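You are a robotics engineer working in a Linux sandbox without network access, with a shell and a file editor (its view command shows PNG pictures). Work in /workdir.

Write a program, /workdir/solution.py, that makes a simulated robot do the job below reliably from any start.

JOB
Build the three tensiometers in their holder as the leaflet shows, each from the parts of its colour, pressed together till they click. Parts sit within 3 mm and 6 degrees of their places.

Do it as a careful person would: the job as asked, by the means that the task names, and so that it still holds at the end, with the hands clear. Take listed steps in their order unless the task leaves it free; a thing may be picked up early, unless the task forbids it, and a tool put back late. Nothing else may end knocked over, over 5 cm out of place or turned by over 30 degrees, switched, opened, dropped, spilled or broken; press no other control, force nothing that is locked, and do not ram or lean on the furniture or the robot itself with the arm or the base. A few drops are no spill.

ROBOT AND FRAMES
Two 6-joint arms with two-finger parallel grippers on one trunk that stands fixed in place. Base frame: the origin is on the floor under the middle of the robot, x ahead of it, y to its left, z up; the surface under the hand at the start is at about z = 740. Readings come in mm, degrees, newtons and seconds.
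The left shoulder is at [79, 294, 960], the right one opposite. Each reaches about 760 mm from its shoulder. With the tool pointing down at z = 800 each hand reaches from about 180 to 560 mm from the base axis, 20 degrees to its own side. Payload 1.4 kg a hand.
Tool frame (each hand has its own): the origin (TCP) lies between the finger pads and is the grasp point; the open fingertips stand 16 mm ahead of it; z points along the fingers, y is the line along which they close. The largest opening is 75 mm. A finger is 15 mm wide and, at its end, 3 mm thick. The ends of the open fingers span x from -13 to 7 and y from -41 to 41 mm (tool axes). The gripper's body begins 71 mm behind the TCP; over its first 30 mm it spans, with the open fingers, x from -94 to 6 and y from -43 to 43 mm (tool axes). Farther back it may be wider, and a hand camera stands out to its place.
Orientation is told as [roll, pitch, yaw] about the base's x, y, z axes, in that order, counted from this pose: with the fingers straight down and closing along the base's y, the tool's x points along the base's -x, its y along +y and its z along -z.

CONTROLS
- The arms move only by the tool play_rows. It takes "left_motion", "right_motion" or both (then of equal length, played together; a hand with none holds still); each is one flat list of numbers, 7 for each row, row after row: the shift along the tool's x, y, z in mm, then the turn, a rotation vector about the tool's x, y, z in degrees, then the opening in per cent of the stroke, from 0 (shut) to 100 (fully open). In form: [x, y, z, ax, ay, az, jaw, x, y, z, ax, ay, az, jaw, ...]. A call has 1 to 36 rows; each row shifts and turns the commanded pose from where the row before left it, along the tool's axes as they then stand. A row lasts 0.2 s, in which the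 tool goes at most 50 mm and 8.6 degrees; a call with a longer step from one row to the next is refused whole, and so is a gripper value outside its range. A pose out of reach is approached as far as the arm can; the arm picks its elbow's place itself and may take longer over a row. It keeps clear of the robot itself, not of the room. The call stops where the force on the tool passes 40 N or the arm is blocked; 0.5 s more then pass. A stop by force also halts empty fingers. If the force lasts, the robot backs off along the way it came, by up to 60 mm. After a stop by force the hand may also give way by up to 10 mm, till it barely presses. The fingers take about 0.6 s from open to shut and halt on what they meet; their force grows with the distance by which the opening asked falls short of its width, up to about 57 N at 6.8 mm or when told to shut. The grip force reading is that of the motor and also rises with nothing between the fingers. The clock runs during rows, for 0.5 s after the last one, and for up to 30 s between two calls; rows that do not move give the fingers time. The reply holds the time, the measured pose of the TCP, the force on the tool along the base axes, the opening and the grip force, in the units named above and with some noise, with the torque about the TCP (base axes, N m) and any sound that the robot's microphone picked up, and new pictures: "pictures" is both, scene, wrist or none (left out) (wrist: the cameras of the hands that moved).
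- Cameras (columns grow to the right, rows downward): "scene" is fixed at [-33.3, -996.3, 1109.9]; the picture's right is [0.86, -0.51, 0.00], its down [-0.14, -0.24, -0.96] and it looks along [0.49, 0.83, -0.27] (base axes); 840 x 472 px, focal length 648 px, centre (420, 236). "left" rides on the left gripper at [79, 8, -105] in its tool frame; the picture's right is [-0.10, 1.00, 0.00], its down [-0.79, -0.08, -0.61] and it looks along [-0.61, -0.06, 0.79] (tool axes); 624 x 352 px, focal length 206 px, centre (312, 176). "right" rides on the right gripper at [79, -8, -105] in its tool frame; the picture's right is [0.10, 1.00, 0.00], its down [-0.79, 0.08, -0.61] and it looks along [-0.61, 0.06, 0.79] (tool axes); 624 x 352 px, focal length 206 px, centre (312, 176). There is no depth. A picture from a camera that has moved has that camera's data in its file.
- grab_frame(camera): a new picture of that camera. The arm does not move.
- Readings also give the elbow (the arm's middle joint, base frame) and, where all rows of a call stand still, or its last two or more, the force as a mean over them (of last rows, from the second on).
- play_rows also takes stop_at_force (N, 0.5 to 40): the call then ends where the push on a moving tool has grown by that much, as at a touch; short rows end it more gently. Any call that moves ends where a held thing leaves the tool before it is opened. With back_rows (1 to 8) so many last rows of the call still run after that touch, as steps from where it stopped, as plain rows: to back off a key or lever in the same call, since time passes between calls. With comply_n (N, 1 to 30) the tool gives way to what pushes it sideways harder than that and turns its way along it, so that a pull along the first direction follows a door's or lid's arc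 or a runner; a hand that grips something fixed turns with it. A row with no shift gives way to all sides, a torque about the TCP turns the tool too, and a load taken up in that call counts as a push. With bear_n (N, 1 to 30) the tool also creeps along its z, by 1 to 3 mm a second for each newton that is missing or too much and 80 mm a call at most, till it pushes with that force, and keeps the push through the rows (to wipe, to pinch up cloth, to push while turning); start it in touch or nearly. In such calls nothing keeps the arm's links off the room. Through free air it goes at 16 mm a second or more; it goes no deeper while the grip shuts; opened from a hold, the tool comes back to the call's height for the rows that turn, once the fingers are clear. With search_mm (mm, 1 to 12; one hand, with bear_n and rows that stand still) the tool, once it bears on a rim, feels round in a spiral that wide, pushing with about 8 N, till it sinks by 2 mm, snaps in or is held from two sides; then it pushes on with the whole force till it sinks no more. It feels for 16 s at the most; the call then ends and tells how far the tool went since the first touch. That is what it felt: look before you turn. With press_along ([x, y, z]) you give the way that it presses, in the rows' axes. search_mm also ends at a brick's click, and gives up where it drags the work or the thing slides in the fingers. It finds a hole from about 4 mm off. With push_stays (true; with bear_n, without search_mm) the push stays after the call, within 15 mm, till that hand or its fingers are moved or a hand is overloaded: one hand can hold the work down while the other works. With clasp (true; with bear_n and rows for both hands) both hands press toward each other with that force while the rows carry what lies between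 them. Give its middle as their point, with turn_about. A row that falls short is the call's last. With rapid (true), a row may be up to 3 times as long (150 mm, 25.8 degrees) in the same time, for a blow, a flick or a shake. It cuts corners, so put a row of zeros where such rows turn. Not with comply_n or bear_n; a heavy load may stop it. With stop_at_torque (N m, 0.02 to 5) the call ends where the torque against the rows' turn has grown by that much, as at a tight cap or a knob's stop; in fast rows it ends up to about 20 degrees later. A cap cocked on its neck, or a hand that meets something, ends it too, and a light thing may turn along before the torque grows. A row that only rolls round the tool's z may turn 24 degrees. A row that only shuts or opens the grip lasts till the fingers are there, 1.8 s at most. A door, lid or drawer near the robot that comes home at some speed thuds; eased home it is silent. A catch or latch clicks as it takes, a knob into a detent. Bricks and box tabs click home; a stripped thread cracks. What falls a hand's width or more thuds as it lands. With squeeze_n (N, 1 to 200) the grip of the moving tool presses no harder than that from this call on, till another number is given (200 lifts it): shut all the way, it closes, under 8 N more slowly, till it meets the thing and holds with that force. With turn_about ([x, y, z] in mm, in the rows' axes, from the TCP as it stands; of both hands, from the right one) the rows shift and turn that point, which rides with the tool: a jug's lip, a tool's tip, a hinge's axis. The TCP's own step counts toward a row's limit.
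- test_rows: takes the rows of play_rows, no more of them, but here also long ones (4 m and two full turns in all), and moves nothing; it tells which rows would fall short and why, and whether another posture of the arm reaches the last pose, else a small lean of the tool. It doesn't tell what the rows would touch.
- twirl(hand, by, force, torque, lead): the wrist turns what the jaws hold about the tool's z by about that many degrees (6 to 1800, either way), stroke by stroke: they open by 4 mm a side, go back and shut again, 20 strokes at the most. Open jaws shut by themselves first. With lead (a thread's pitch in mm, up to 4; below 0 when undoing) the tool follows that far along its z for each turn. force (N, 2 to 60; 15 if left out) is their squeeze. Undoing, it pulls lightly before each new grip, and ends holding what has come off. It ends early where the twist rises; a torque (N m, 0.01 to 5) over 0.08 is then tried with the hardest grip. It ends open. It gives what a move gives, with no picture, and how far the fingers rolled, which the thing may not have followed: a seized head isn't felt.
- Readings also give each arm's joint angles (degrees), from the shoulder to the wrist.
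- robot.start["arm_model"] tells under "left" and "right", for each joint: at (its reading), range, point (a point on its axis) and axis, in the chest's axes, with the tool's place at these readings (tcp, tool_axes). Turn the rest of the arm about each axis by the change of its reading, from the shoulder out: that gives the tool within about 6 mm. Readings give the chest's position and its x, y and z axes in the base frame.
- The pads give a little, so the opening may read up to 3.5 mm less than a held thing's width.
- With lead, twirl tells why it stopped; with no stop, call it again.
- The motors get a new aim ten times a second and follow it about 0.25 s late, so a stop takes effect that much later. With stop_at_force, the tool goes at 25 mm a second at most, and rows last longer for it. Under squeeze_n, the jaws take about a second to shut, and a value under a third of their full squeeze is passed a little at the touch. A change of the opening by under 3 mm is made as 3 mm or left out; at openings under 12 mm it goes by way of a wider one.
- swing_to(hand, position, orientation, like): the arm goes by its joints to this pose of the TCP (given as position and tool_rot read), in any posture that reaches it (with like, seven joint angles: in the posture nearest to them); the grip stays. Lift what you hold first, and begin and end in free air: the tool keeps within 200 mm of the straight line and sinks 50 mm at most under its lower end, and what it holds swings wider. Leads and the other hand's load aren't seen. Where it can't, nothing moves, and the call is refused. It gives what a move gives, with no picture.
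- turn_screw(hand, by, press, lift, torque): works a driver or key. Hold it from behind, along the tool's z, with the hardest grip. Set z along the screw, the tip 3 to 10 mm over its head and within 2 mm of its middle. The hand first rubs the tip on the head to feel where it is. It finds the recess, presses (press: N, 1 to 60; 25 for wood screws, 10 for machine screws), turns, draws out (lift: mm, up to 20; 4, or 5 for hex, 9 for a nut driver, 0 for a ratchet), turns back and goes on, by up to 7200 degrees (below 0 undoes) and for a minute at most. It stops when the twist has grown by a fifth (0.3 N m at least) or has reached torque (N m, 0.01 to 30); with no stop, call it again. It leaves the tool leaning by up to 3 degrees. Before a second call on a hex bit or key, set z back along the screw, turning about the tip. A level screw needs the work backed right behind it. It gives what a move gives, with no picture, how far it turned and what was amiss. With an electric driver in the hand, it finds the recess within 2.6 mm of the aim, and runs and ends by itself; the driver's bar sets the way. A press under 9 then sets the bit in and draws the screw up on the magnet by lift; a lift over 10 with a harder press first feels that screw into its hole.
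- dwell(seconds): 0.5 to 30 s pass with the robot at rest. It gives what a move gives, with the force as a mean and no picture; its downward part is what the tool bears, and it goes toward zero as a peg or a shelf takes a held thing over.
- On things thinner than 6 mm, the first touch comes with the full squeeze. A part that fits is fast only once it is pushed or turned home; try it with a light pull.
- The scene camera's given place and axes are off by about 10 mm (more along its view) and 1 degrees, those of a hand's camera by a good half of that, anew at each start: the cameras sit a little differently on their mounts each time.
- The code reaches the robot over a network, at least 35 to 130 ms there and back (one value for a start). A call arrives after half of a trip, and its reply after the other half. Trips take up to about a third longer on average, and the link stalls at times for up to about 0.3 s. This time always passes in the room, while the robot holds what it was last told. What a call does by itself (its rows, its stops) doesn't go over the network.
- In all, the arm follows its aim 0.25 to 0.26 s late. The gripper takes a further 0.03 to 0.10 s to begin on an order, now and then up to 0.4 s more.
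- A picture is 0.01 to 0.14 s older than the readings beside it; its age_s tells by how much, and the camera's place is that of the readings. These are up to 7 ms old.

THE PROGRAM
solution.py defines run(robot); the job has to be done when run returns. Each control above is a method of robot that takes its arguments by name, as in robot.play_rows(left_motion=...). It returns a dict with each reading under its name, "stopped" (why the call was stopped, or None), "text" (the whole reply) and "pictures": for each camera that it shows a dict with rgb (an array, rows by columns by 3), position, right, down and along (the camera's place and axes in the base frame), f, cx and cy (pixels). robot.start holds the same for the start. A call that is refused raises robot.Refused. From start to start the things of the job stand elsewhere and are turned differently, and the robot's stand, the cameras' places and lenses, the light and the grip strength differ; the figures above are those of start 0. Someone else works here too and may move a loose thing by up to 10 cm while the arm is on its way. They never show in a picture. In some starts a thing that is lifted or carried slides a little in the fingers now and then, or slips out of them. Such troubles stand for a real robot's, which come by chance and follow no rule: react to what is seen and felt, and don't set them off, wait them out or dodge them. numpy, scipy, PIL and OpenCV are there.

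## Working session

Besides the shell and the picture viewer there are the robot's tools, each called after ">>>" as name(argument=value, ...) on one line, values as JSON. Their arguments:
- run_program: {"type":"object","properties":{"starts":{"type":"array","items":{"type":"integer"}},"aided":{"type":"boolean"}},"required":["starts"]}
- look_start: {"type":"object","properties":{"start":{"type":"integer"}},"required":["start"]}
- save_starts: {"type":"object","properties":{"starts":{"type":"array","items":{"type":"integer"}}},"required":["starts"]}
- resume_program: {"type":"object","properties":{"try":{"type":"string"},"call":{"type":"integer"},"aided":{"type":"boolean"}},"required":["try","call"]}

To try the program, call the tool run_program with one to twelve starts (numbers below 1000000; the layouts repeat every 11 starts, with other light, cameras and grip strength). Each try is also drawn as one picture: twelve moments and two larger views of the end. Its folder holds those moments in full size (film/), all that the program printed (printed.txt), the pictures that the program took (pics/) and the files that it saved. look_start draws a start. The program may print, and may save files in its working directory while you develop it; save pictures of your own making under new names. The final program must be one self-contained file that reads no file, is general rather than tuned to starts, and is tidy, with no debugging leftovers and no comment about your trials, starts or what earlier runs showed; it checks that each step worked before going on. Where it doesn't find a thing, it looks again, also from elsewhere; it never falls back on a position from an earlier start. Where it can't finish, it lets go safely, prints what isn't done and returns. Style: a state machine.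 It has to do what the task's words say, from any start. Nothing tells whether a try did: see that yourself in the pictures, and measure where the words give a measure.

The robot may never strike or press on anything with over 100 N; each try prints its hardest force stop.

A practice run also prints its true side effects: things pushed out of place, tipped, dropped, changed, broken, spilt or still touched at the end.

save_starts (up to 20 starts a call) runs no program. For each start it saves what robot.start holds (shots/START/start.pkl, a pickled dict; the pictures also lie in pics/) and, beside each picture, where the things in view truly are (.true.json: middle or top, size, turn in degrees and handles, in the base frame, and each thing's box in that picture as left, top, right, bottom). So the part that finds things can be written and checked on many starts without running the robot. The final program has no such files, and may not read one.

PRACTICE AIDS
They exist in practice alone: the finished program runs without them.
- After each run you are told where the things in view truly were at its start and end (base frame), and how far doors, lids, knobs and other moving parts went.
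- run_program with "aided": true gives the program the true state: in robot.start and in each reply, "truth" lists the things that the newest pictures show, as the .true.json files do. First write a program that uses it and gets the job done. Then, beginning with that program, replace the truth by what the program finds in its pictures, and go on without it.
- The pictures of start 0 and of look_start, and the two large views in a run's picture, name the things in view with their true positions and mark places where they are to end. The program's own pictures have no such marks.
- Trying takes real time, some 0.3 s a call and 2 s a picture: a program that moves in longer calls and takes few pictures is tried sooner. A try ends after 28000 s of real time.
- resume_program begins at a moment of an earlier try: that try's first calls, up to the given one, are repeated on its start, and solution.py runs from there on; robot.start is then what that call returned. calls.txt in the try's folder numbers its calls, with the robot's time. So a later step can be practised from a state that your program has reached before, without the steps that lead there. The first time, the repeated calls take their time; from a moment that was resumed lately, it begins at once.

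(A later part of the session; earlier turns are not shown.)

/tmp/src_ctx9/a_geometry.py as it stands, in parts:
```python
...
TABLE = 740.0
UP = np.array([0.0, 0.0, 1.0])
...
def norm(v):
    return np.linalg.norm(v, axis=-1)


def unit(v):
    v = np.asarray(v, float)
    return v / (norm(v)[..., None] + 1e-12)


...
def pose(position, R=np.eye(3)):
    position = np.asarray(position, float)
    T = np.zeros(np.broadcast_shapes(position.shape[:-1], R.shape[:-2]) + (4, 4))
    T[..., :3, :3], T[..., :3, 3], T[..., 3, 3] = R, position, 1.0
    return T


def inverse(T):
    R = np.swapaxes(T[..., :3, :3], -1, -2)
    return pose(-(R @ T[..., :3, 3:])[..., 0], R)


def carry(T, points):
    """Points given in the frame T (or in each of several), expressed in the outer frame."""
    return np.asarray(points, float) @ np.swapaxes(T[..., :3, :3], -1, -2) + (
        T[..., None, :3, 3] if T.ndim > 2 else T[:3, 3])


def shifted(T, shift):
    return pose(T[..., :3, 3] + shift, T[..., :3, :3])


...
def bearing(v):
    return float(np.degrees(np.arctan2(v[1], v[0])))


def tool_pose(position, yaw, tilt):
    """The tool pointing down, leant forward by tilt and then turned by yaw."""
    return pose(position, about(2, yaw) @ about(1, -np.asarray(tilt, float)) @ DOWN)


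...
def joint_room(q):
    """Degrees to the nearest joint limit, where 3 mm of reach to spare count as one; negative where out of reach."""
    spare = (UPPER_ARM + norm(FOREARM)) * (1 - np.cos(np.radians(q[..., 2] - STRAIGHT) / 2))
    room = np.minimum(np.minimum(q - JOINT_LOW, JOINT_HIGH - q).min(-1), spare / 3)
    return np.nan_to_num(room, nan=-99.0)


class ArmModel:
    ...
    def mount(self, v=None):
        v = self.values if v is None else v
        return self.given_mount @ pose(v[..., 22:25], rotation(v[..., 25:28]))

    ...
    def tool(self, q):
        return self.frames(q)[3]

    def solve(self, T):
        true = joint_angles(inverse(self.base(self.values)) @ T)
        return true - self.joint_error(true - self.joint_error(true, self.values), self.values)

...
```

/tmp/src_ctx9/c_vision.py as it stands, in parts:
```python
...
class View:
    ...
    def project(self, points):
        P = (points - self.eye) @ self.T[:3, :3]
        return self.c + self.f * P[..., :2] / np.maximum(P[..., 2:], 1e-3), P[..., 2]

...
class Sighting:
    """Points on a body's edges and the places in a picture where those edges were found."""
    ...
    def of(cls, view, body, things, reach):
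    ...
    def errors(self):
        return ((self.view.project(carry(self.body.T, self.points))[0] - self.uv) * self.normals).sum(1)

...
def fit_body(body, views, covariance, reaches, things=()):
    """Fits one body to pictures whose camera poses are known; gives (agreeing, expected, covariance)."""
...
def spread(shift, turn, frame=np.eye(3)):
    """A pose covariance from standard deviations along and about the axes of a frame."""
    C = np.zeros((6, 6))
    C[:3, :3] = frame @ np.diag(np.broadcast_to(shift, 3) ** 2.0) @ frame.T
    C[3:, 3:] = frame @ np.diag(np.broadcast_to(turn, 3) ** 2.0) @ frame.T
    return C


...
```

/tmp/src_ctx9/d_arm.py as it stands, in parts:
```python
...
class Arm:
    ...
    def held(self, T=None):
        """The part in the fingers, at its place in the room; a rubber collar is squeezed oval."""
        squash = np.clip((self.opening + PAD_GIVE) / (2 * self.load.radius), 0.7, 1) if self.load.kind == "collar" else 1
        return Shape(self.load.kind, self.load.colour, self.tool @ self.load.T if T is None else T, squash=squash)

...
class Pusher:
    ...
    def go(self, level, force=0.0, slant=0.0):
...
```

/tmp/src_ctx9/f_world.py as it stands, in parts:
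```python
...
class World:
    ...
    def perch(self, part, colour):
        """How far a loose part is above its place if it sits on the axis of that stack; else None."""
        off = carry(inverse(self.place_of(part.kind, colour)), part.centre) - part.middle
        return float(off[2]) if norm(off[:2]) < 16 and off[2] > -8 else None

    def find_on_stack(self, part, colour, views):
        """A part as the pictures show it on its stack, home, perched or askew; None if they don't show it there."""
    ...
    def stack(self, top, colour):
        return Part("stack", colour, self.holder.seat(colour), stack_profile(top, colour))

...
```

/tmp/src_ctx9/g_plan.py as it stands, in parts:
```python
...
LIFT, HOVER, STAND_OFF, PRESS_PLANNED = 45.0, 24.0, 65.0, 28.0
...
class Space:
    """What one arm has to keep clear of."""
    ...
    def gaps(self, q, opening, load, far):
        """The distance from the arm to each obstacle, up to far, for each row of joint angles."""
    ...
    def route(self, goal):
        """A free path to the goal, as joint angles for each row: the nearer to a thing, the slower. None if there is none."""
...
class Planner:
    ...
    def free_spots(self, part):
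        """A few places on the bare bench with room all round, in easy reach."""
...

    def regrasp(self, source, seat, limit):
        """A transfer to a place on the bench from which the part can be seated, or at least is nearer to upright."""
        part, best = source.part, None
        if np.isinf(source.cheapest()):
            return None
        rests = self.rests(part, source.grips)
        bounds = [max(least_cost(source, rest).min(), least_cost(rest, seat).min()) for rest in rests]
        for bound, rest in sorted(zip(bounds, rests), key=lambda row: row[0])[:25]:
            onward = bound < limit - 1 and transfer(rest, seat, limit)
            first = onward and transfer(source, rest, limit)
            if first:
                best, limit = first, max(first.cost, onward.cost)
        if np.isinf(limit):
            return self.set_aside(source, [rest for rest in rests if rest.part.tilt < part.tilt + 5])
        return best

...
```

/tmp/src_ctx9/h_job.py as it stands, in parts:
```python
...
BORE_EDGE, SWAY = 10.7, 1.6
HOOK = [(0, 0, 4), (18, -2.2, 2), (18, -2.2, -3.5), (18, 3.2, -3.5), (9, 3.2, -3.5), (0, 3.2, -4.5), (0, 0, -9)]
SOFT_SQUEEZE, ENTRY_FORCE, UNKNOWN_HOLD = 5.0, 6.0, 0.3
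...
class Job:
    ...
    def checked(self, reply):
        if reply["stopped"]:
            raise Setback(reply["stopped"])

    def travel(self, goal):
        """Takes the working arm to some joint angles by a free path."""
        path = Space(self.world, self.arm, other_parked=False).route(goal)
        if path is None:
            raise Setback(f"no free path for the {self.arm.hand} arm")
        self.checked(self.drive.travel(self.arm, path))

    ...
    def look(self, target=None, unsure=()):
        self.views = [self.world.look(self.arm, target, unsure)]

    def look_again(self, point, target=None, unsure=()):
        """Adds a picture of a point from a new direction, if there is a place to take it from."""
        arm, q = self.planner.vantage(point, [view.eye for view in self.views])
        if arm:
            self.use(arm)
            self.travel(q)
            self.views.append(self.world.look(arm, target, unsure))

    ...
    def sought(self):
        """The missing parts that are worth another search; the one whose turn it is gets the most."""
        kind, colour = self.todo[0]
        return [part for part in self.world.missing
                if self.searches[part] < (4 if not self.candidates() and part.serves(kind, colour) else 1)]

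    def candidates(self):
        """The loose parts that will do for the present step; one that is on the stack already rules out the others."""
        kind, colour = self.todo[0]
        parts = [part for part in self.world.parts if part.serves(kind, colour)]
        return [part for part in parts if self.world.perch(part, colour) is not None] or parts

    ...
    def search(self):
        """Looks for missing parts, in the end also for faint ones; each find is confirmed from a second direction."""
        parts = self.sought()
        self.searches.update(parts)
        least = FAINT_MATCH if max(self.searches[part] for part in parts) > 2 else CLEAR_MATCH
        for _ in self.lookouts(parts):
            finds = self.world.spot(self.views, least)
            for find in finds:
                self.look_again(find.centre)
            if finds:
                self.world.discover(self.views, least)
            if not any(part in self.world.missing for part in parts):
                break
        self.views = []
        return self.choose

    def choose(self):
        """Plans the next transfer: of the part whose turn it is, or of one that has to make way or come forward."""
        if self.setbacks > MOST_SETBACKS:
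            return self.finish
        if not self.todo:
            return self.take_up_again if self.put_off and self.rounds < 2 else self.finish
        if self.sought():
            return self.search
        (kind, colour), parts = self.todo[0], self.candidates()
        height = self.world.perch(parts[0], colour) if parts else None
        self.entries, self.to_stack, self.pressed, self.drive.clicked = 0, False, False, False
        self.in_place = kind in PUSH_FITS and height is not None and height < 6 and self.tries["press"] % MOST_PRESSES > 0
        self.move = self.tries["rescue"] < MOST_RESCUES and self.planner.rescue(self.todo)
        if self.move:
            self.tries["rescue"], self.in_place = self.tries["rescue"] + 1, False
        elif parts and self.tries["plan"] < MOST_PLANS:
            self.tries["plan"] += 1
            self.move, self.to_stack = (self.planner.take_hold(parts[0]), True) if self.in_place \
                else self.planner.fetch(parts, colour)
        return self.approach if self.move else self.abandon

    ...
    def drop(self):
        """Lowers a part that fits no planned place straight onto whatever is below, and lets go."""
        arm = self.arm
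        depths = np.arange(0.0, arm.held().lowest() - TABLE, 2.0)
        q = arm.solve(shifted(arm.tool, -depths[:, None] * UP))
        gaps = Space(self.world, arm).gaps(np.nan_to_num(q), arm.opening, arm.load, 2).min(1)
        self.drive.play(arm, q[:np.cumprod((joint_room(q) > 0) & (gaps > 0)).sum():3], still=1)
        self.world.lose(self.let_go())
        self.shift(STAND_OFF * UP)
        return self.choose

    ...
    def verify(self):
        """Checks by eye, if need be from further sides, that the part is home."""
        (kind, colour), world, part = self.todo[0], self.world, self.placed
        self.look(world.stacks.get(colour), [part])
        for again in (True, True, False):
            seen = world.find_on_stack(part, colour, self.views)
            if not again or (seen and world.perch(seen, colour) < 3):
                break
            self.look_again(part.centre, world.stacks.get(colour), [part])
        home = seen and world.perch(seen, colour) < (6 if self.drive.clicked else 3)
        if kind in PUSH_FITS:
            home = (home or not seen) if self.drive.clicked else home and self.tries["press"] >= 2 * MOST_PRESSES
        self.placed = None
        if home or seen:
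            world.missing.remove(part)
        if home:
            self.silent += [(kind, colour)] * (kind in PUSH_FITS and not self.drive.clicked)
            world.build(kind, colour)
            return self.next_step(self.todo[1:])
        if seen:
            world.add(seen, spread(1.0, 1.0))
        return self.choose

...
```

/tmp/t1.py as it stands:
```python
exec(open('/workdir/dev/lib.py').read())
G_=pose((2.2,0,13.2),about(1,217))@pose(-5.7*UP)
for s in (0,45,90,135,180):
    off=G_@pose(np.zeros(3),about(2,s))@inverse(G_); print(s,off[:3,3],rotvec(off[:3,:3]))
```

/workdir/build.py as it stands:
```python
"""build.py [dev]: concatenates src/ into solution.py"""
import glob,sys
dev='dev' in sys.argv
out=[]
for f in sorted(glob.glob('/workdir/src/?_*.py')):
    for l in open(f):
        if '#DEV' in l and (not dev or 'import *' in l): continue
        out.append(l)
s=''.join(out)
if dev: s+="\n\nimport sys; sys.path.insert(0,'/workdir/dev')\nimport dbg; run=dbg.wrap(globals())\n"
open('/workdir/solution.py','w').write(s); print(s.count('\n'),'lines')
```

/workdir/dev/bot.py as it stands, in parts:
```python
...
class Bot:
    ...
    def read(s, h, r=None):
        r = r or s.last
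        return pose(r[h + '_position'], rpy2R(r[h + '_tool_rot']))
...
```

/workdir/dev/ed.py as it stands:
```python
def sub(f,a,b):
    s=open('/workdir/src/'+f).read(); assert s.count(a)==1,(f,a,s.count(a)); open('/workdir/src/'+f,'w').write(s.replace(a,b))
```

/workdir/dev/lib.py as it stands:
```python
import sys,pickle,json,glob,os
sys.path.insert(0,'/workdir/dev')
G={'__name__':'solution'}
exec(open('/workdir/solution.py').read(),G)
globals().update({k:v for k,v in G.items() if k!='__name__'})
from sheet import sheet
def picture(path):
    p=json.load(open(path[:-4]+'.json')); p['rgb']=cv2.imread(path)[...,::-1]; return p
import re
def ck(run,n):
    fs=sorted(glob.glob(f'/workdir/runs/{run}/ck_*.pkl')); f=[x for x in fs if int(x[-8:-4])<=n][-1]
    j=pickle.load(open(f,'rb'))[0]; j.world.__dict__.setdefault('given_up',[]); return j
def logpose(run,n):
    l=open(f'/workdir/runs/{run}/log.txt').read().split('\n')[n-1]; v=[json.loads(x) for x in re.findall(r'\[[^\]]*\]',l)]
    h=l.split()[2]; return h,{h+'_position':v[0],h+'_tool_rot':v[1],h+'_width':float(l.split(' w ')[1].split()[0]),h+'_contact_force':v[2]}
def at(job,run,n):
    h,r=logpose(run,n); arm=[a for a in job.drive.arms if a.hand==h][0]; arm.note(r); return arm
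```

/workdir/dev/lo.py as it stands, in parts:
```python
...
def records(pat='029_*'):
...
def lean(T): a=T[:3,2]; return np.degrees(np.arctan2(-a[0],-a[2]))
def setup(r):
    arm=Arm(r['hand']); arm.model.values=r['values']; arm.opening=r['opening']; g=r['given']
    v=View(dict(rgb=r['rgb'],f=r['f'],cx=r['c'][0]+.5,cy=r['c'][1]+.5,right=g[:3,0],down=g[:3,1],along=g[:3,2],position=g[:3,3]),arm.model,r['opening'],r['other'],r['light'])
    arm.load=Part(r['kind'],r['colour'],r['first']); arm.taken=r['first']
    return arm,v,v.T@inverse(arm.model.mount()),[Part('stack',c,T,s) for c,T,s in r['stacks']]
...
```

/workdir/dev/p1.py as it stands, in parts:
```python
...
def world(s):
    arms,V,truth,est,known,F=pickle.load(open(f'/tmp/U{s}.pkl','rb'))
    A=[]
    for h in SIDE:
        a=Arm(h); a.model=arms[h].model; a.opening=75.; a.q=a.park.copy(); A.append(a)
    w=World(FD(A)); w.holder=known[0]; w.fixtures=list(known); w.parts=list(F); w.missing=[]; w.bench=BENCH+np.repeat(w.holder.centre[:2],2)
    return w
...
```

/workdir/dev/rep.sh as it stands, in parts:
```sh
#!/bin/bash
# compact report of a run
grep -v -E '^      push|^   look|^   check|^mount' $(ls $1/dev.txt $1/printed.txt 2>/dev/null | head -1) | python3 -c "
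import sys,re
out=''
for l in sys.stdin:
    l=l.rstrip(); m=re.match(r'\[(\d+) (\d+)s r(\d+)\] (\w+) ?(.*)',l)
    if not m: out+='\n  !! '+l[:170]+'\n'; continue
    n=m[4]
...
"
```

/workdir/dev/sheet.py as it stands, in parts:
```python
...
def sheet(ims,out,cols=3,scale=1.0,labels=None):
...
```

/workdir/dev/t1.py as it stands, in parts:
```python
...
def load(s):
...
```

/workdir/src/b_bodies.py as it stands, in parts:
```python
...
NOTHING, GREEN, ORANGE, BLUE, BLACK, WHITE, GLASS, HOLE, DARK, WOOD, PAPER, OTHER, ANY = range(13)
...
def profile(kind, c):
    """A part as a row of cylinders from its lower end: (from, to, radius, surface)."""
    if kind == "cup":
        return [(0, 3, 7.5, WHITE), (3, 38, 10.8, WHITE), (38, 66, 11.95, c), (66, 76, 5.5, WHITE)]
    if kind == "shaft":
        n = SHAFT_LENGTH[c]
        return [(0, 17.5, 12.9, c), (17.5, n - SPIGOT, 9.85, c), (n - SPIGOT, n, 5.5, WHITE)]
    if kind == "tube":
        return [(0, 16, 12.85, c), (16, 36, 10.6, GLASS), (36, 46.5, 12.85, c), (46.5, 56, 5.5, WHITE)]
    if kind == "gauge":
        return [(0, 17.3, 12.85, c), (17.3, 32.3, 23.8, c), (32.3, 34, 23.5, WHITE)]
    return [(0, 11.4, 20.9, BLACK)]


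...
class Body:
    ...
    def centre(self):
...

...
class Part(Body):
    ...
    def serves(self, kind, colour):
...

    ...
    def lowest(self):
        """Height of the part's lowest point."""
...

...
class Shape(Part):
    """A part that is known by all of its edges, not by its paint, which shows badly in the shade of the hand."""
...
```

```bash
cd /workdir; cat > dev/bias.py <<'E'
exec(open('/workdir/dev/lo.py').read())
seqs=records('050_*')+records('042_*')
base=G['profile']
def variant(kind,rows):
    G['profile']=lambda k,c: rows(c) if k==kind else base(k,c)
V={'gauge':{'now':lambda c:base('gauge',c),
  'r24':lambda c:[(0,17.3,13,c),(17.3,32.3,24,c),(32.3,34,23.7,WHITE)],
  'r24.2':lambda c:[(0,17.3,13,c),(17.3,32.3,24.2,c),(32.3,34,24,WHITE)],
  'r24.4':lambda c:[(0,17.3,13.1,c),(17.3,32.3,24.4,c),(32.3,34,24.2,WHITE)]},
 'tube':{'now':lambda c:base('tube',c)},'cup':{'now':lambda c:base('cup',c)},'shaft':{'now':lambda c:base('shaft',c)}}
for kind in V:
    R={n:[] for n in V[kind]}
    for s in seqs:
        if s[0]['kind']!=kind or len(s)<2: continue
        r=s[min(2,len(s)-1)]; arm,v,tool,stacks=setup(r)
        u=unit(arm.model.mount()[:3,3]*[1,0,1])
        for n,rows in V[kind].items():
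            variant(kind,rows)
            part=Shape(kind,r['colour'],tool@r['result'])
            a,e,_=fit_body(part,[v],spread(4.0,1.5),(3,2,2,2),stacks)
            d=(inverse(tool)@part.T@pose(part.middle))[:3,3]-(r['first']@pose(part.middle))[:3,3]
            R[n].append((d@u,a/(e+15),lean(r['first'])))
    for n,x in R.items():
        x=np.array(x); print(kind,n,len(x),'toward cam median %.2f mad %.2f agree %.3f'%(np.median(x[:,0]),np.median(np.abs(x[:,0]-np.median(x[:,0]))),x[:,1].mean()),'lean<60: %.2f  >60: %.2f'%(np.median(x[x[:,2]<60,0]),np.median(x[x[:,2]>60,0])))
E
time python dev/bias.py
```

```text
gauge now 75 toward cam median 2.16 mad 1.01 agree 0.718 lean<60: 2.37  >60: -0.29
gauge r24 75 toward cam median 1.78 mad 1.08 agree 0.703 lean<60: 2.14  >60: -0.64
gauge r24.2 75 toward cam median 1.80 mad 1.19 agree 0.703 lean<60: 2.13  >60: -0.91
gauge r24.4 75 toward cam median 1.70 mad 1.13 agree 0.688 lean<60: 2.11  >60: -1.32
tube now 83 toward cam median -0.82 mad 0.73 agree 0.719 lean<60: -1.24  >60: -0.80
cup now 73 toward cam median -1.89 mad 0.75 agree 0.725 lean<60: -1.89  >60: -1.71
shaft now 73 toward cam median -1.19 mad 1.08 agree 0.767 lean<60: -0.90  >60: -1.58
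real	0m11.691s
user	0m8.214s
sys	0m1.525s
```

```bash
cd /workdir; cat > dev/b2.py <<'E'
exec(open('/workdir/dev/lo.py').read())
seqs=[s for s in records('050_start9[0-3]') if s[0]['kind']=='gauge' and len(s)>2 and lean(s[0]['first'])<60][:4]
ims=[]
for s in seqs:
    r=s[2]; arm,v,tool,stacks=setup(r)
    for T in (None,r['result']):
        part=Shape('gauge',r['colour'],tool@r['result']); k=6
        im=cv2.resize(np.clip((v.rgb/255)**.7*255,0,255).astype(np.uint8),None,fx=k,fy=k,interpolation=cv2.INTER_CUBIC)
        sg=Sighting.of(v,part,stacks,2)
        if T is not None:
          for u,e in zip(v.project(carry(part.T,sg.points))[0],sg.errors()):
            x,y=np.rint((u+.5)*k-.5).astype(int); im[y-1:y+2,x-1:x+2]=(255,0,255) if abs(e)<1 else (255,255,0)
        u=v.project(part.centre)[0]*k; x,y=int(u[0]),int(u[1])
        ims.append(im[y-260:y+200,x-280:x+280][::-1,::-1])
sheet(ims,'/workdir/v/s.png',cols=4,scale=.62)
E
python dev/b2.py
```

```text
(no output)
```

View /workdir/v/s.png

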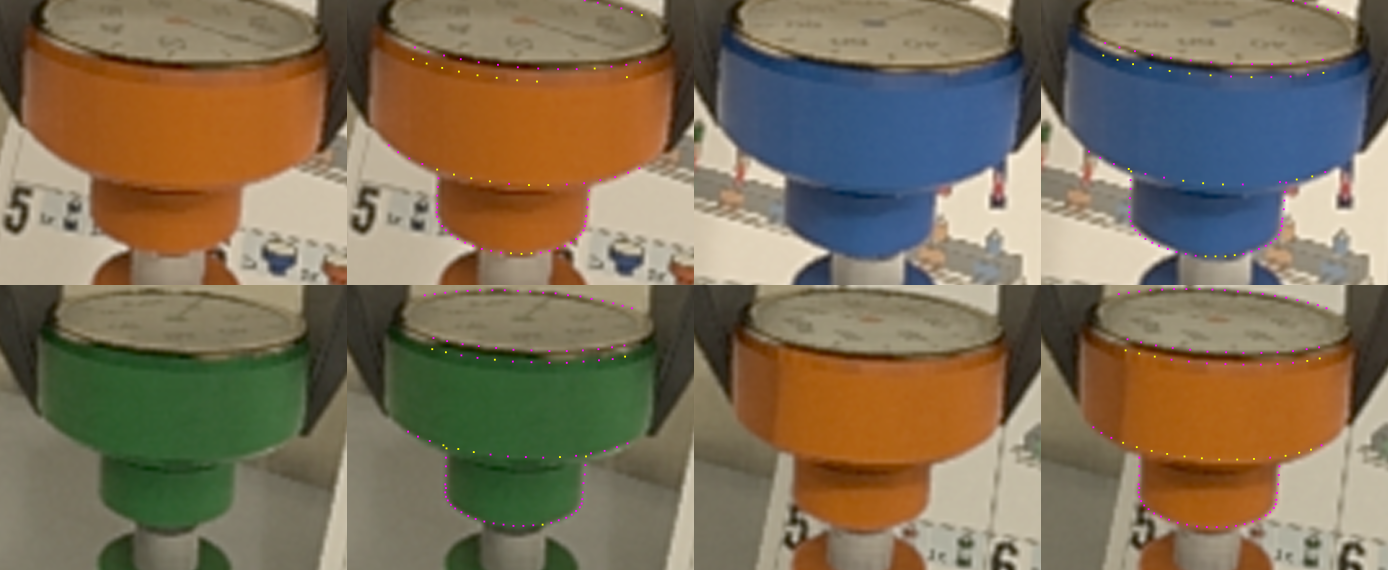

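```bash
cd /workdir; cat > dev/bias2.py <<'E'
exec(open('/workdir/dev/lo.py').read())
seqs=[s for s in records('050_*')+records('042_*') if s[0]['kind']=='gauge' and len(s)>1]
base=G['profile']
D=[(s[min(2,len(s)-1)],*setup(s[min(2,len(s)-1)])) for s in seqs]
def ev(p):
    rs,zb,rb,zp,zt,rt=p
    G['profile']=lambda k,c:[(0,zb,rs,c),(zb,zp,rb,c),(zp,zt,rt,WHITE)] if k=='gauge' else base(k,c)
    x=[]
    for r,arm,v,tool,stacks in D:
        u=unit(arm.model.mount()[:3,3]*[1,0,1])
        part=Shape('gauge',r['colour'],tool@r['result'])
        a,e,_=fit_body(part,[v],spread(4.0,1.5),(3,2,2,2),stacks)
        d=(inverse(tool)@part.T@pose([0,0,17]))[:3,3]-(r['first']@pose([0,0,17]))[:3,3]
        x.append((d@u,a/(e+15),lean(r['first'])))
    x=np.array(x); lo=x[x[:,2]<60]; hi=x[x[:,2]>60]
    print(p,'low %.2f mad %.2f agree %.3f | high %.2f agree %.3f'%(np.median(lo[:,0]),np.median(np.abs(lo[:,0]-np.median(lo[:,0]))),lo[:,1].mean(),np.median(hi[:,0]),hi[:,1].mean()),flush=True)
p0=[12.85,17.3,23.8,32.3,34,23.5]; ev(p0)
for k,ds in enumerate([(.15,.3),(-.7,-1.3),(.2,),(.7,1.4),(.6,1.2),(-.7,-1.5)]):
    for d in ds:
        p=list(p0); p[k]=round(p[k]+d,2); ev(p)
E
time python dev/bias2.py
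```

```text
[12.85, 17.3, 23.8, 32.3, 34, 23.5] low 2.37 mad 0.85 agree 0.722 | high -0.29 agree 0.684
[13.0, 17.3, 23.8, 32.3, 34, 23.5] low 2.22 mad 0.88 agree 0.705 | high -0.57 agree 0.677
[13.15, 17.3, 23.8, 32.3, 34, 23.5] low 2.01 mad 0.85 agree 0.681 | high -0.87 agree 0.670
[12.85, 16.6, 23.8, 32.3, 34, 23.5] low 2.69 mad 0.78 agree 0.773 | high -0.97 agree 0.614
[12.85, 16.0, 23.8, 32.3, 34, 23.5] low 2.47 mad 0.79 agree 0.752 | high -1.27 agree 0.632
[12.85, 17.3, 24.0, 32.3, 34, 23.5] low 2.24 mad 0.87 agree 0.717 | high -0.47 agree 0.689
[12.85, 17.3, 23.8, 33.0, 34, 23.5] low 1.37 mad 0.80 agree 0.760 | high -0.59 agree 0.704
[12.85, 17.3, 23.8, 33.7, 34, 23.5] low 1.29 mad 0.80 agree 0.781 | high -0.98 agree 0.705
[12.85, 17.3, 23.8, 32.3, 34.6, 23.5] low 0.43 mad 0.75 agree 0.696 | high -0.22 agree 0.633
[12.85, 17.3, 23.8, 32.3, 35.2, 23.5] low -1.14 mad 1.17 agree 0.715 | high 0.14 agree 0.606
[12.85, 17.3, 23.8, 32.3, 34, 22.8] low 1.40 mad 0.90 agree 0.700 | high 0.30 agree 0.687
[12.85, 17.3, 23.8, 32.3, 34, 22.0] low 1.36 mad 0.96 agree 0.705 | high 0.49 agree 0.662
real	0m10.500s
user	0m9.437s
sys	0m0.703s
```

```bash
cd /workdir; sed -i '/^p0=/,$d' dev/bias2.py; cat >> dev/bias2.py <<'E'
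for p in ([12.85,17,23.8,33.3,34.4,22.8],[12.85,17,23.8,33.6,34.4,22.8],[12.85,17,23.8,33.6,34.2,22.8],[12.85,17,23.8,33.9,34.5,23.2],[12.85,17,23.8,33.6,34.6,22.8],[12.85,17,23.8,33.6,34.6,23.2],[12.85,17,23.8,33.3,34.3,22.3],[12.85,17,23.8,33.9,34.8,22.8],[12.85,16.7,23.8,33.6,34.4,22.8]): ev(p)
E
python dev/bias2.py
```

```text
[12.85, 17, 23.8, 33.3, 34.4, 22.8] low 0.90 mad 0.66 agree 0.794 | high -0.33 agree 0.687
[12.85, 17, 23.8, 33.6, 34.4, 22.8] low 0.93 mad 0.68 agree 0.801 | high -0.50 agree 0.682
[12.85, 17, 23.8, 33.6, 34.2, 22.8] low 1.17 mad 0.79 agree 0.801 | high -0.20 agree 0.672
[12.85, 17, 23.8, 33.9, 34.5, 23.2] low 0.50 mad 0.70 agree 0.799 | high -1.27 agree 0.663
[12.85, 17, 23.8, 33.6, 34.6, 22.8] low 0.33 mad 0.62 agree 0.804 | high -0.72 agree 0.683
[12.85, 17, 23.8, 33.6, 34.6, 23.2] low 0.18 mad 0.61 agree 0.800 | high -1.09 agree 0.672
[12.85, 17, 23.8, 33.3, 34.3, 22.3] low 1.25 mad 0.73 agree 0.798 | high -0.05 agree 0.666
[12.85, 17, 23.8, 33.9, 34.8, 22.8] low -0.06 mad 0.76 agree 0.796 | high -1.07 agree 0.669
[12.85, 16.7, 23.8, 33.6, 34.4, 22.8] low 0.86 mad 0.85 agree 0.792 | high -0.58 agree 0.647
```

```bash
cd /workdir; python - <<'E'
exec(open('/workdir/dev/ed.py').read())
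sub('b_bodies.py','[(0, 17.3, 12.85, c), (17.3, 32.3, 23.8, c), (32.3, 34, 23.5, WHITE)]','[(0, 17, 12.85, c), (17, 33.6, 23.8, c), (33.6, 34.6, 22.9, WHITE)]')
E
ls runs/015_*/survey.pkl | wc -l; grep -l "survey.pkl" dev/*.py | xargs ls -lt | head -5
```

```text
11
-rw-r--r-- 1 agent agent 1738 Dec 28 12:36 dev/t1.py
```

```bash
cd /workdir; cat dev/t1.py; ls -t dev | head -20 | tr '\n' ' '
```

```text
from tools import *
from e_finding import *
def load(s):
    start,out=pickle.load(open(f'/workdir/runs/015_start{s}/survey.pkl','rb'))
    arms={h:Arm(h) for h in SIDE}
    for a in arms.values(): a.note(start)
    V=[]
    for h,r in out:
        for a in arms.values(): a.note(r)
        a=arms[h]; v=View(r['pictures'][h],a.model,a.light); v.hide_gripper(75); v.classify(); a.light=v.light; v.hidden[:]=0; v.other=arms['left' if h=='right' else 'right'].bulk(); V.append(v)
    truth={}
    for h,r in out:
        for t in r['truth']: truth[(t['name'],*t['centre'])]=t
    return arms,V,list(truth.values())
if __name__=='__main__':
  for s in map(int,sys.argv[1:]):
    arms,V,truth=load(s); t=time.time(); est=Estimator(a.model for a in arms.values()); info=[]
    for a in arms.values():
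        m=a.model; sh,val,C=fit_mount(m,[v for v in V if v.rig is m][:3],75); info.append(round(sh,2))
        m.values[22:]=val; P0=np.diag(m.SPREAD**2); P0[22:,22:]=C; est.put(m,P0)
    for v in V: v.place(); v.hide_gripper(75); v.hide_spheres(*v.other)
    S=[sight_holder(v) for v in V]; t1=time.time()-t
    print(s,info,' '.join('-' if x is None else '%d'%(100*x.agreeing()/x.expected) for x in S),end=' ')
    S=[x for x in S if x]
    c=np.median([x.body.T[:3,3] for x in S],0); yaw=np.median([bearing(x.body.T[:3,0]) for x in S])
    H=Holder(pose([c[0],c[1],TABLE],about(2,yaw))); est.put(H,spread([40,40,.05],[.02,.02,8]))
    for x in S: x.body=H
    est.update([x.view for x in S],(40,20,10,5,3),commit=False,matches=[[x] for x in S])
    c=est.update(V,(6,4,3,2),commit=False)
    print(H.T[:3,3],'%.2f'%bearing(H.T[:3,0]),c[H],'t %.1f %.1f'%(t1,time.time()-t))
    pickle.dump((arms,V,truth,est,H),open(f'/tmp/S{s}.pkl','wb'))
bias2.py b2.py bias.py ih.py th.py hs.py __pycache__ lean1.py f65c.py col4.py f65b.py col3.py col2.py col1.py f65.py ed.py p9.py dbg.py l6.py lib.py 
```

```bash
cd /workdir; python - <<'E'
exec(open('/workdir/dev/ed.py').read())
sub('h_job.py','HOOK = [(0, 0, 4), (18, -2.2, 2), (18, -2.2, -3.5), (18, 3.2, -3.5), (9, 3.2, -3.5), (0, 3.2, -4.5), (0, 0, -9)]',
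 'HOOK = [(0, 0, 2.5), (18, -2.2, 0.5), (18, -2.2, -5.2), (18, 3.2, -5.2), (9, 3.2, -5.2), (0, 3.2, -6.2), (0, 0, -10.5)]')
sub('h_job.py','''            if not any(part in self.world.missing for part in parts):
                break
        self.views = []
        return self.choose
''','''            if not any(part in self.world.missing for part in parts):
                break
        return self.search_stack

    def search_stack(self):
        """A part that was lost and is not on the bench may have got caught on its stack."""
        (kind, colour), world, views = self.todo[0], self.world, self.views
        lost = [part for part in world.given_up if part in world.missing and part.serves(kind, colour)]
        seen = lost and world.find_on_stack(lost[0], colour, views)
        self.views = []
        return self.judge(lost[0], seen) if seen else self.choose
''')
sub('h_job.py','''        if self.sought():
            return self.search
        (kind, colour), parts = self.todo[0], self.candidates()
        height = self.world.perch(parts[0], colour) if parts else None
        self.entries, self.to_stack, self.pressed, self.drive.clicked = 0, False, False, False
''','''        self.entries, self.to_stack, self.pressed, self.drive.clicked = 0, False, False, False
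        if self.sought():
            return self.search
        (kind, colour), parts = self.todo[0], self.candidates()
        height = self.world.perch(parts[0], colour) if parts else None
''')
sub('h_job.py','''        (kind, colour), world, part = self.todo[0], self.world, self.placed
        self.look(world.stacks.get(colour), [part])''','''        colour, world, part = self.todo[0][1], self.world, self.placed
        self.look(world.stacks.get(colour), [part])''')
sub('h_job.py','''            self.look_again(part.centre, world.stacks.get(colour), [part])
        home = seen and''','''            self.look_again(part.centre, world.stacks.get(colour), [part])
        return self.judge(part, seen)

    def judge(self, part, seen):
        """Goes on to the next step if sight and sound say that the part is home; else notes where it was seen."""
        (kind, colour), world = self.todo[0], self.world
        home = seen and''')
sub('h_job.py','''        """Lowers a part that fits no planned place straight onto whatever is below, and lets go."""
        arm = self.arm
''','''        """Takes a part that fits no planned place over the bare bench, lowers it as far as there is room and lets go."""
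        arm = self.arm
        path = self.planner.way_to_bare_bench(arm)
        if path is not None:
            self.checked(self.drive.travel(arm, path))
''')
sub('g_plan.py','''    def regrasp(self, source, seat, limit):''','''    def way_to_bare_bench(self, arm):
        """A path that ends with the held part over a free spot, however it sits in the fingers; None if there is none."""
        space = Space(self.world, arm, other_parked=False)
        for spot in sorted(self.free_spots(arm.held()), key=lambda spot: norm(spot - arm.tool[:3, 3])):
            tool = tool_pose(spot, bearing(spot - arm.model.root), 10.0)
            q = arm.solve(shifted(tool, (STAND_OFF + max(TABLE - arm.held(tool @ arm.load.T).lowest(), 16)) * UP))
            if joint_room(q) > 2 and space.gaps(q, arm.opening, arm.load, 20).min() > 10:
                return space.route(q)
        return None

    def regrasp(self, source, seat, limit):''')
E
grep -n "def joint_room" -A8 src/a_geometry.py; python build.py dev; ls runs/050_start92/ck_* | head -12
```

```text
172:def joint_room(q):
173-    """Degrees to the nearest joint limit, where 3 mm of reach to spare count as one; negative where out of reach."""
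174-    spare = (UPPER_ARM + norm(FOREARM)) * (1 - np.cos(np.radians(q[..., 2] - STRAIGHT) / 2))
175-    room = np.minimum(np.minimum(q - JOINT_LOW, JOINT_HIGH - q).min(-1), spare / 3)
176-    return np.nan_to_num(room, nan=-99.0)
177-
178-
179-class ArmModel:
180-    """Maps read joint angles to the true pose of the hand and of its camera.
2497 lines
runs/050_start92/ck_0032.pkl
runs/050_start92/ck_0048.pkl
runs/050_start92/ck_0077.pkl
runs/050_start92/ck_0110.pkl
runs/050_start92/ck_0143.pkl
runs/050_start92/ck_0176.pkl
runs/050_start92/ck_0213.pkl
runs/050_start92/ck_0245.pkl
runs/050_start92/ck_0289.pkl
runs/050_start92/ck_0335.pkl
runs/050_start92/ck_0367.pkl
runs/050_start92/ck_0400.pkl
```

```bash
cd /workdir; echo /workdir/runs/050_start92/ck_0289.pkl > /tmp/resume; echo 420 > /tmp/stop
```

```text
(no output)
```

>>> resume_program(try="050_start92", call=289)

```text
start 92: the program ran to its end; ended at 921 s after 136 calls; force stops 0; side effects: tm tube0 is still touched; picture: runs/051_start92/film.png
truly, at the start (base frame, mm): ceramic cup middle [308.0, 229.0, 778.0], turned 3.0 degrees; drip collar middle [403.0, -103.0, 746.0], turned -21.0 degrees; ceramic cup middle [498.0, 54.0, 790.0], turned 87.0 degrees; drip collar middle [614.0, -101.0, 746.0], turned 172.0 degrees; ceramic cup middle [467.0, 349.0, 778.0], turned -99.0 degrees; drip collar middle [416.0, -37.0, 746.0], turned -7.0 degrees; shaft middle [367.0, 151.0, 751.0], turned 153.0 degrees; sight tube middle [564.0, -308.0, 753.0], turned 13.0 degrees; vacuum gauge middle [284.0, -221.0, 757.0], turned 45.0 degrees; shaft middle [499.0, 170.0, 807.0], turned -81.0 degrees; sight tube middle [564.0, -473.0, 753.0], turned -60.0 degrees; vacuum gauge middle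 [373.0, -430.0, 769.0], turned -179.0 degrees; shaft middle [486.0, 251.0, 827.0], turned -81.0 degrees; sight tube middle [491.0, -459.0, 753.0], turned 85.0 degrees; vacuum gauge middle [365.0, -260.0, 757.0], turned 6.0 degrees; cup rack middle [454.0, 163.0, 757.0], turned -81.0 degrees
truly, at the end (base frame, mm): ceramic cup middle [515.0, -15.0, 790.0], turned -26.0 degrees; drip collar middle [515.0, -110.0, 842.0], turned -30.0 degrees; ceramic cup middle [515.0, -110.0, 790.0], turned 79.0 degrees; drip collar middle [515.0, -14.0, 842.0], turned -85.0 degrees; ceramic cup middle [515.0, -205.0, 790.0], turned -159.0 degrees; drip collar middle [514.0, -205.0, 842.0], turned -26.0 degrees; shaft middle [515.0, -15.0, 853.0], turned 172.0 degrees; sight tube middle [515.0, -14.0, 922.0], turned -155.0 degrees; vacuum gauge middle [284.0, -221.0, 757.0], turned 45.0 degrees; shaft middle [515.0, -110.0, 873.0], turned -101.0 degrees; sight tube middle [564.0, -473.0, 753.0], turned -60.0 degrees; vacuum gauge middle [373.0, -430.0, 769.0], turned -179.0 degrees; shaft middle [515.0, -205.0, 893.0], turned -120.0 degrees; sight tube middle [491.0, -459.0, 753.0], turned 85.0 degrees; vacuum gauge middle [365.0, -260.0, 757.0], turned 6.0 degrees; cup rack middle [454.0, 163.0, 757.0], turned -82.0 degrees
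Traceback (most recent call last):
SystemError: stop
END real 700 calls 425
```

```bash
cd /workdir; dev/rep.sh runs/051_start92 | cut -c1-220 | head; grep check runs/051_start92/dev.txt | head -3
cat > /tmp/exp.py <<'E'
st=job.choose
while st!=job.carry: st=st()
print('held',job.arm.load,job.arm.hand,job.arm.opening)
job.to_stack=False
st=job.drop
for _ in range(3):
    print(st.__name__); st=st()
    print('  tool',job.arm.tool[:3,3],'missing',[str(p) for p in job.world.missing])
print([ (str(p),p.centre.round(),round(p.tilt)) for p in job.world.parts if p.kind=='collar'])
E
echo /workdir/runs/050_start92/ck_0245.pkl > /tmp/resume; echo 9999 > /tmp/stop
```

```text
 search['drip collar'] search_stack
[333 r544] drip collar at [505 -17 877] t23 left lean 38 h12 cost 0.2 open 56 -> STACK: w40.2 OK verify
[358 r585] drip collar at [ 392 -106 746] t0 right lean 38 h13 cost 0.8 open 56 -> STACK: w39.6 OK verify
[385 r620] drip collar at [406 -40 746] t0 right lean 30 h12 cost 0.7 open 56 -> STACK: w39.9 OK verify
[409 r660] green tube at [ 550 -313 753] t90 right lean 90 h8 cost 5.1 open 40 -> STACK: search['green tube'] search_stack
[413 r670] green tube at [ 555 -403 753] t90 right lean 90 h8 cost 5.7 open 33 -> STACK: w25.2 line_up
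  !! Traceback (most recent call last):
  !!   File "/workdir/dev/dbg.py", line 77, in run
  !!     else: job.run()
  !!           ~~~~~~~^^
   check 472/514 share 0.51 at 32 [ 4.9 -0.1 35.8] 22.9
   check 58/66 share 0.86 at 0 [ 0.9 -0.1 -0.4] 0.6
   check 67/67 share 0.72 at 0 [ 0.2  0.6 -0.1] 0.3
```

>>> resume_program(try="050_start92", call=245)

```text
start 92: the program ran to its end; ended at 528 s after 20 calls; force stops 0; side effects: none; picture: runs/052_start92/film.png
truly, at the start (base frame, mm): ceramic cup middle [308.0, 229.0, 778.0], turned 3.0 degrees; drip collar middle [403.0, -103.0, 746.0], turned -21.0 degrees; ceramic cup middle [498.0, 54.0, 790.0], turned 87.0 degrees; drip collar middle [614.0, -101.0, 746.0], turned 172.0 degrees; ceramic cup middle [467.0, 349.0, 778.0], turned -99.0 degrees; drip collar middle [416.0, -37.0, 746.0], turned -7.0 degrees; shaft middle [367.0, 151.0, 751.0], turned 153.0 degrees; sight tube middle [564.0, -308.0, 753.0], turned 13.0 degrees; vacuum gauge middle [284.0, -221.0, 757.0], turned 45.0 degrees; shaft middle [499.0, 170.0, 807.0], turned -81.0 degrees; sight tube middle [564.0, -473.0, 753.0], turned -60.0 degrees; vacuum gauge middle [373.0, -430.0, 769.0], turned -179.0 degrees; shaft middle [486.0, 251.0, 827.0], turned -81.0 degrees; sight tube middle [491.0, -459.0, 753.0], turned 85.0 degrees; vacuum gauge middle [365.0, -260.0, 757.0], turned 6.0 degrees; cup rack middle [454.0, 163.0, 757.0], turned -81.0 degrees
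truly, at the end (base frame, mm): ceramic cup middle [515.0, -15.0, 790.0], turned -27.0 degrees; drip collar middle [403.0, -103.0, 746.0], turned -21.0 degrees; ceramic cup middle [515.0, -110.0, 790.0], turned 79.0 degrees; drip collar middle [334.0, 9.0, 746.0], turned -150.0 degrees; ceramic cup middle [515.0, -205.0, 790.0], turned -159.0 degrees; drip collar middle [416.0, -37.0, 746.0], turned -7.0 degrees; shaft middle [515.0, -15.0, 853.0], turned 170.0 degrees; sight tube middle [564.0, -308.0, 753.0], turned 13.0 degrees; vacuum gauge middle [284.0, -221.0, 757.0], turned 45.0 degrees; shaft middle [515.0, -110.0, 873.0], turned -101.0 degrees; sight tube middle [564.0, -473.0, 753.0], turned -60.0 degrees; vacuum gauge middle [373.0, -430.0, 769.0], turned -179.0 degrees; shaft middle [515.0, -205.0, 893.0], turned -120.0 degrees; sight tube middle [491.0, -459.0, 753.0], turned 85.0 degrees; vacuum gauge middle [365.0, -260.0, 757.0], turned 6.0 degrees; cup rack middle [454.0, 163.0, 757.0], turned -82.0 degrees
   look 42 target [66 66] c [330.2  12.9 745.7] t0.0
   look 43 target [71 71] c [330.4  13.3 745.8] t0.1
   look 44 load 0.85 d [-0.6 -0.1 -0.3 -0. ] lean 37
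held drip collar right 40.2
drop
  tool [331.3  12.3 831.2] missing ['drip collar']
choose
  tool [331.3  12.3 831.2] missing ['drip collar']
search
   look 45
   look 46
  tool [319.4  14.  927.6] missing []
[('drip collar', array([407., -39., 746.]), 0), ('drip collar', array([ 392., -106.,  746.]), 0), ('drip collar', array([326.,   7., 746.]), 0)]
END real 357 calls 265
```

```bash
cd /workdir; rm -f /tmp/exp.py; cat /tmp/stop; python build.py dev
```

```text
9999
2497 lines
```

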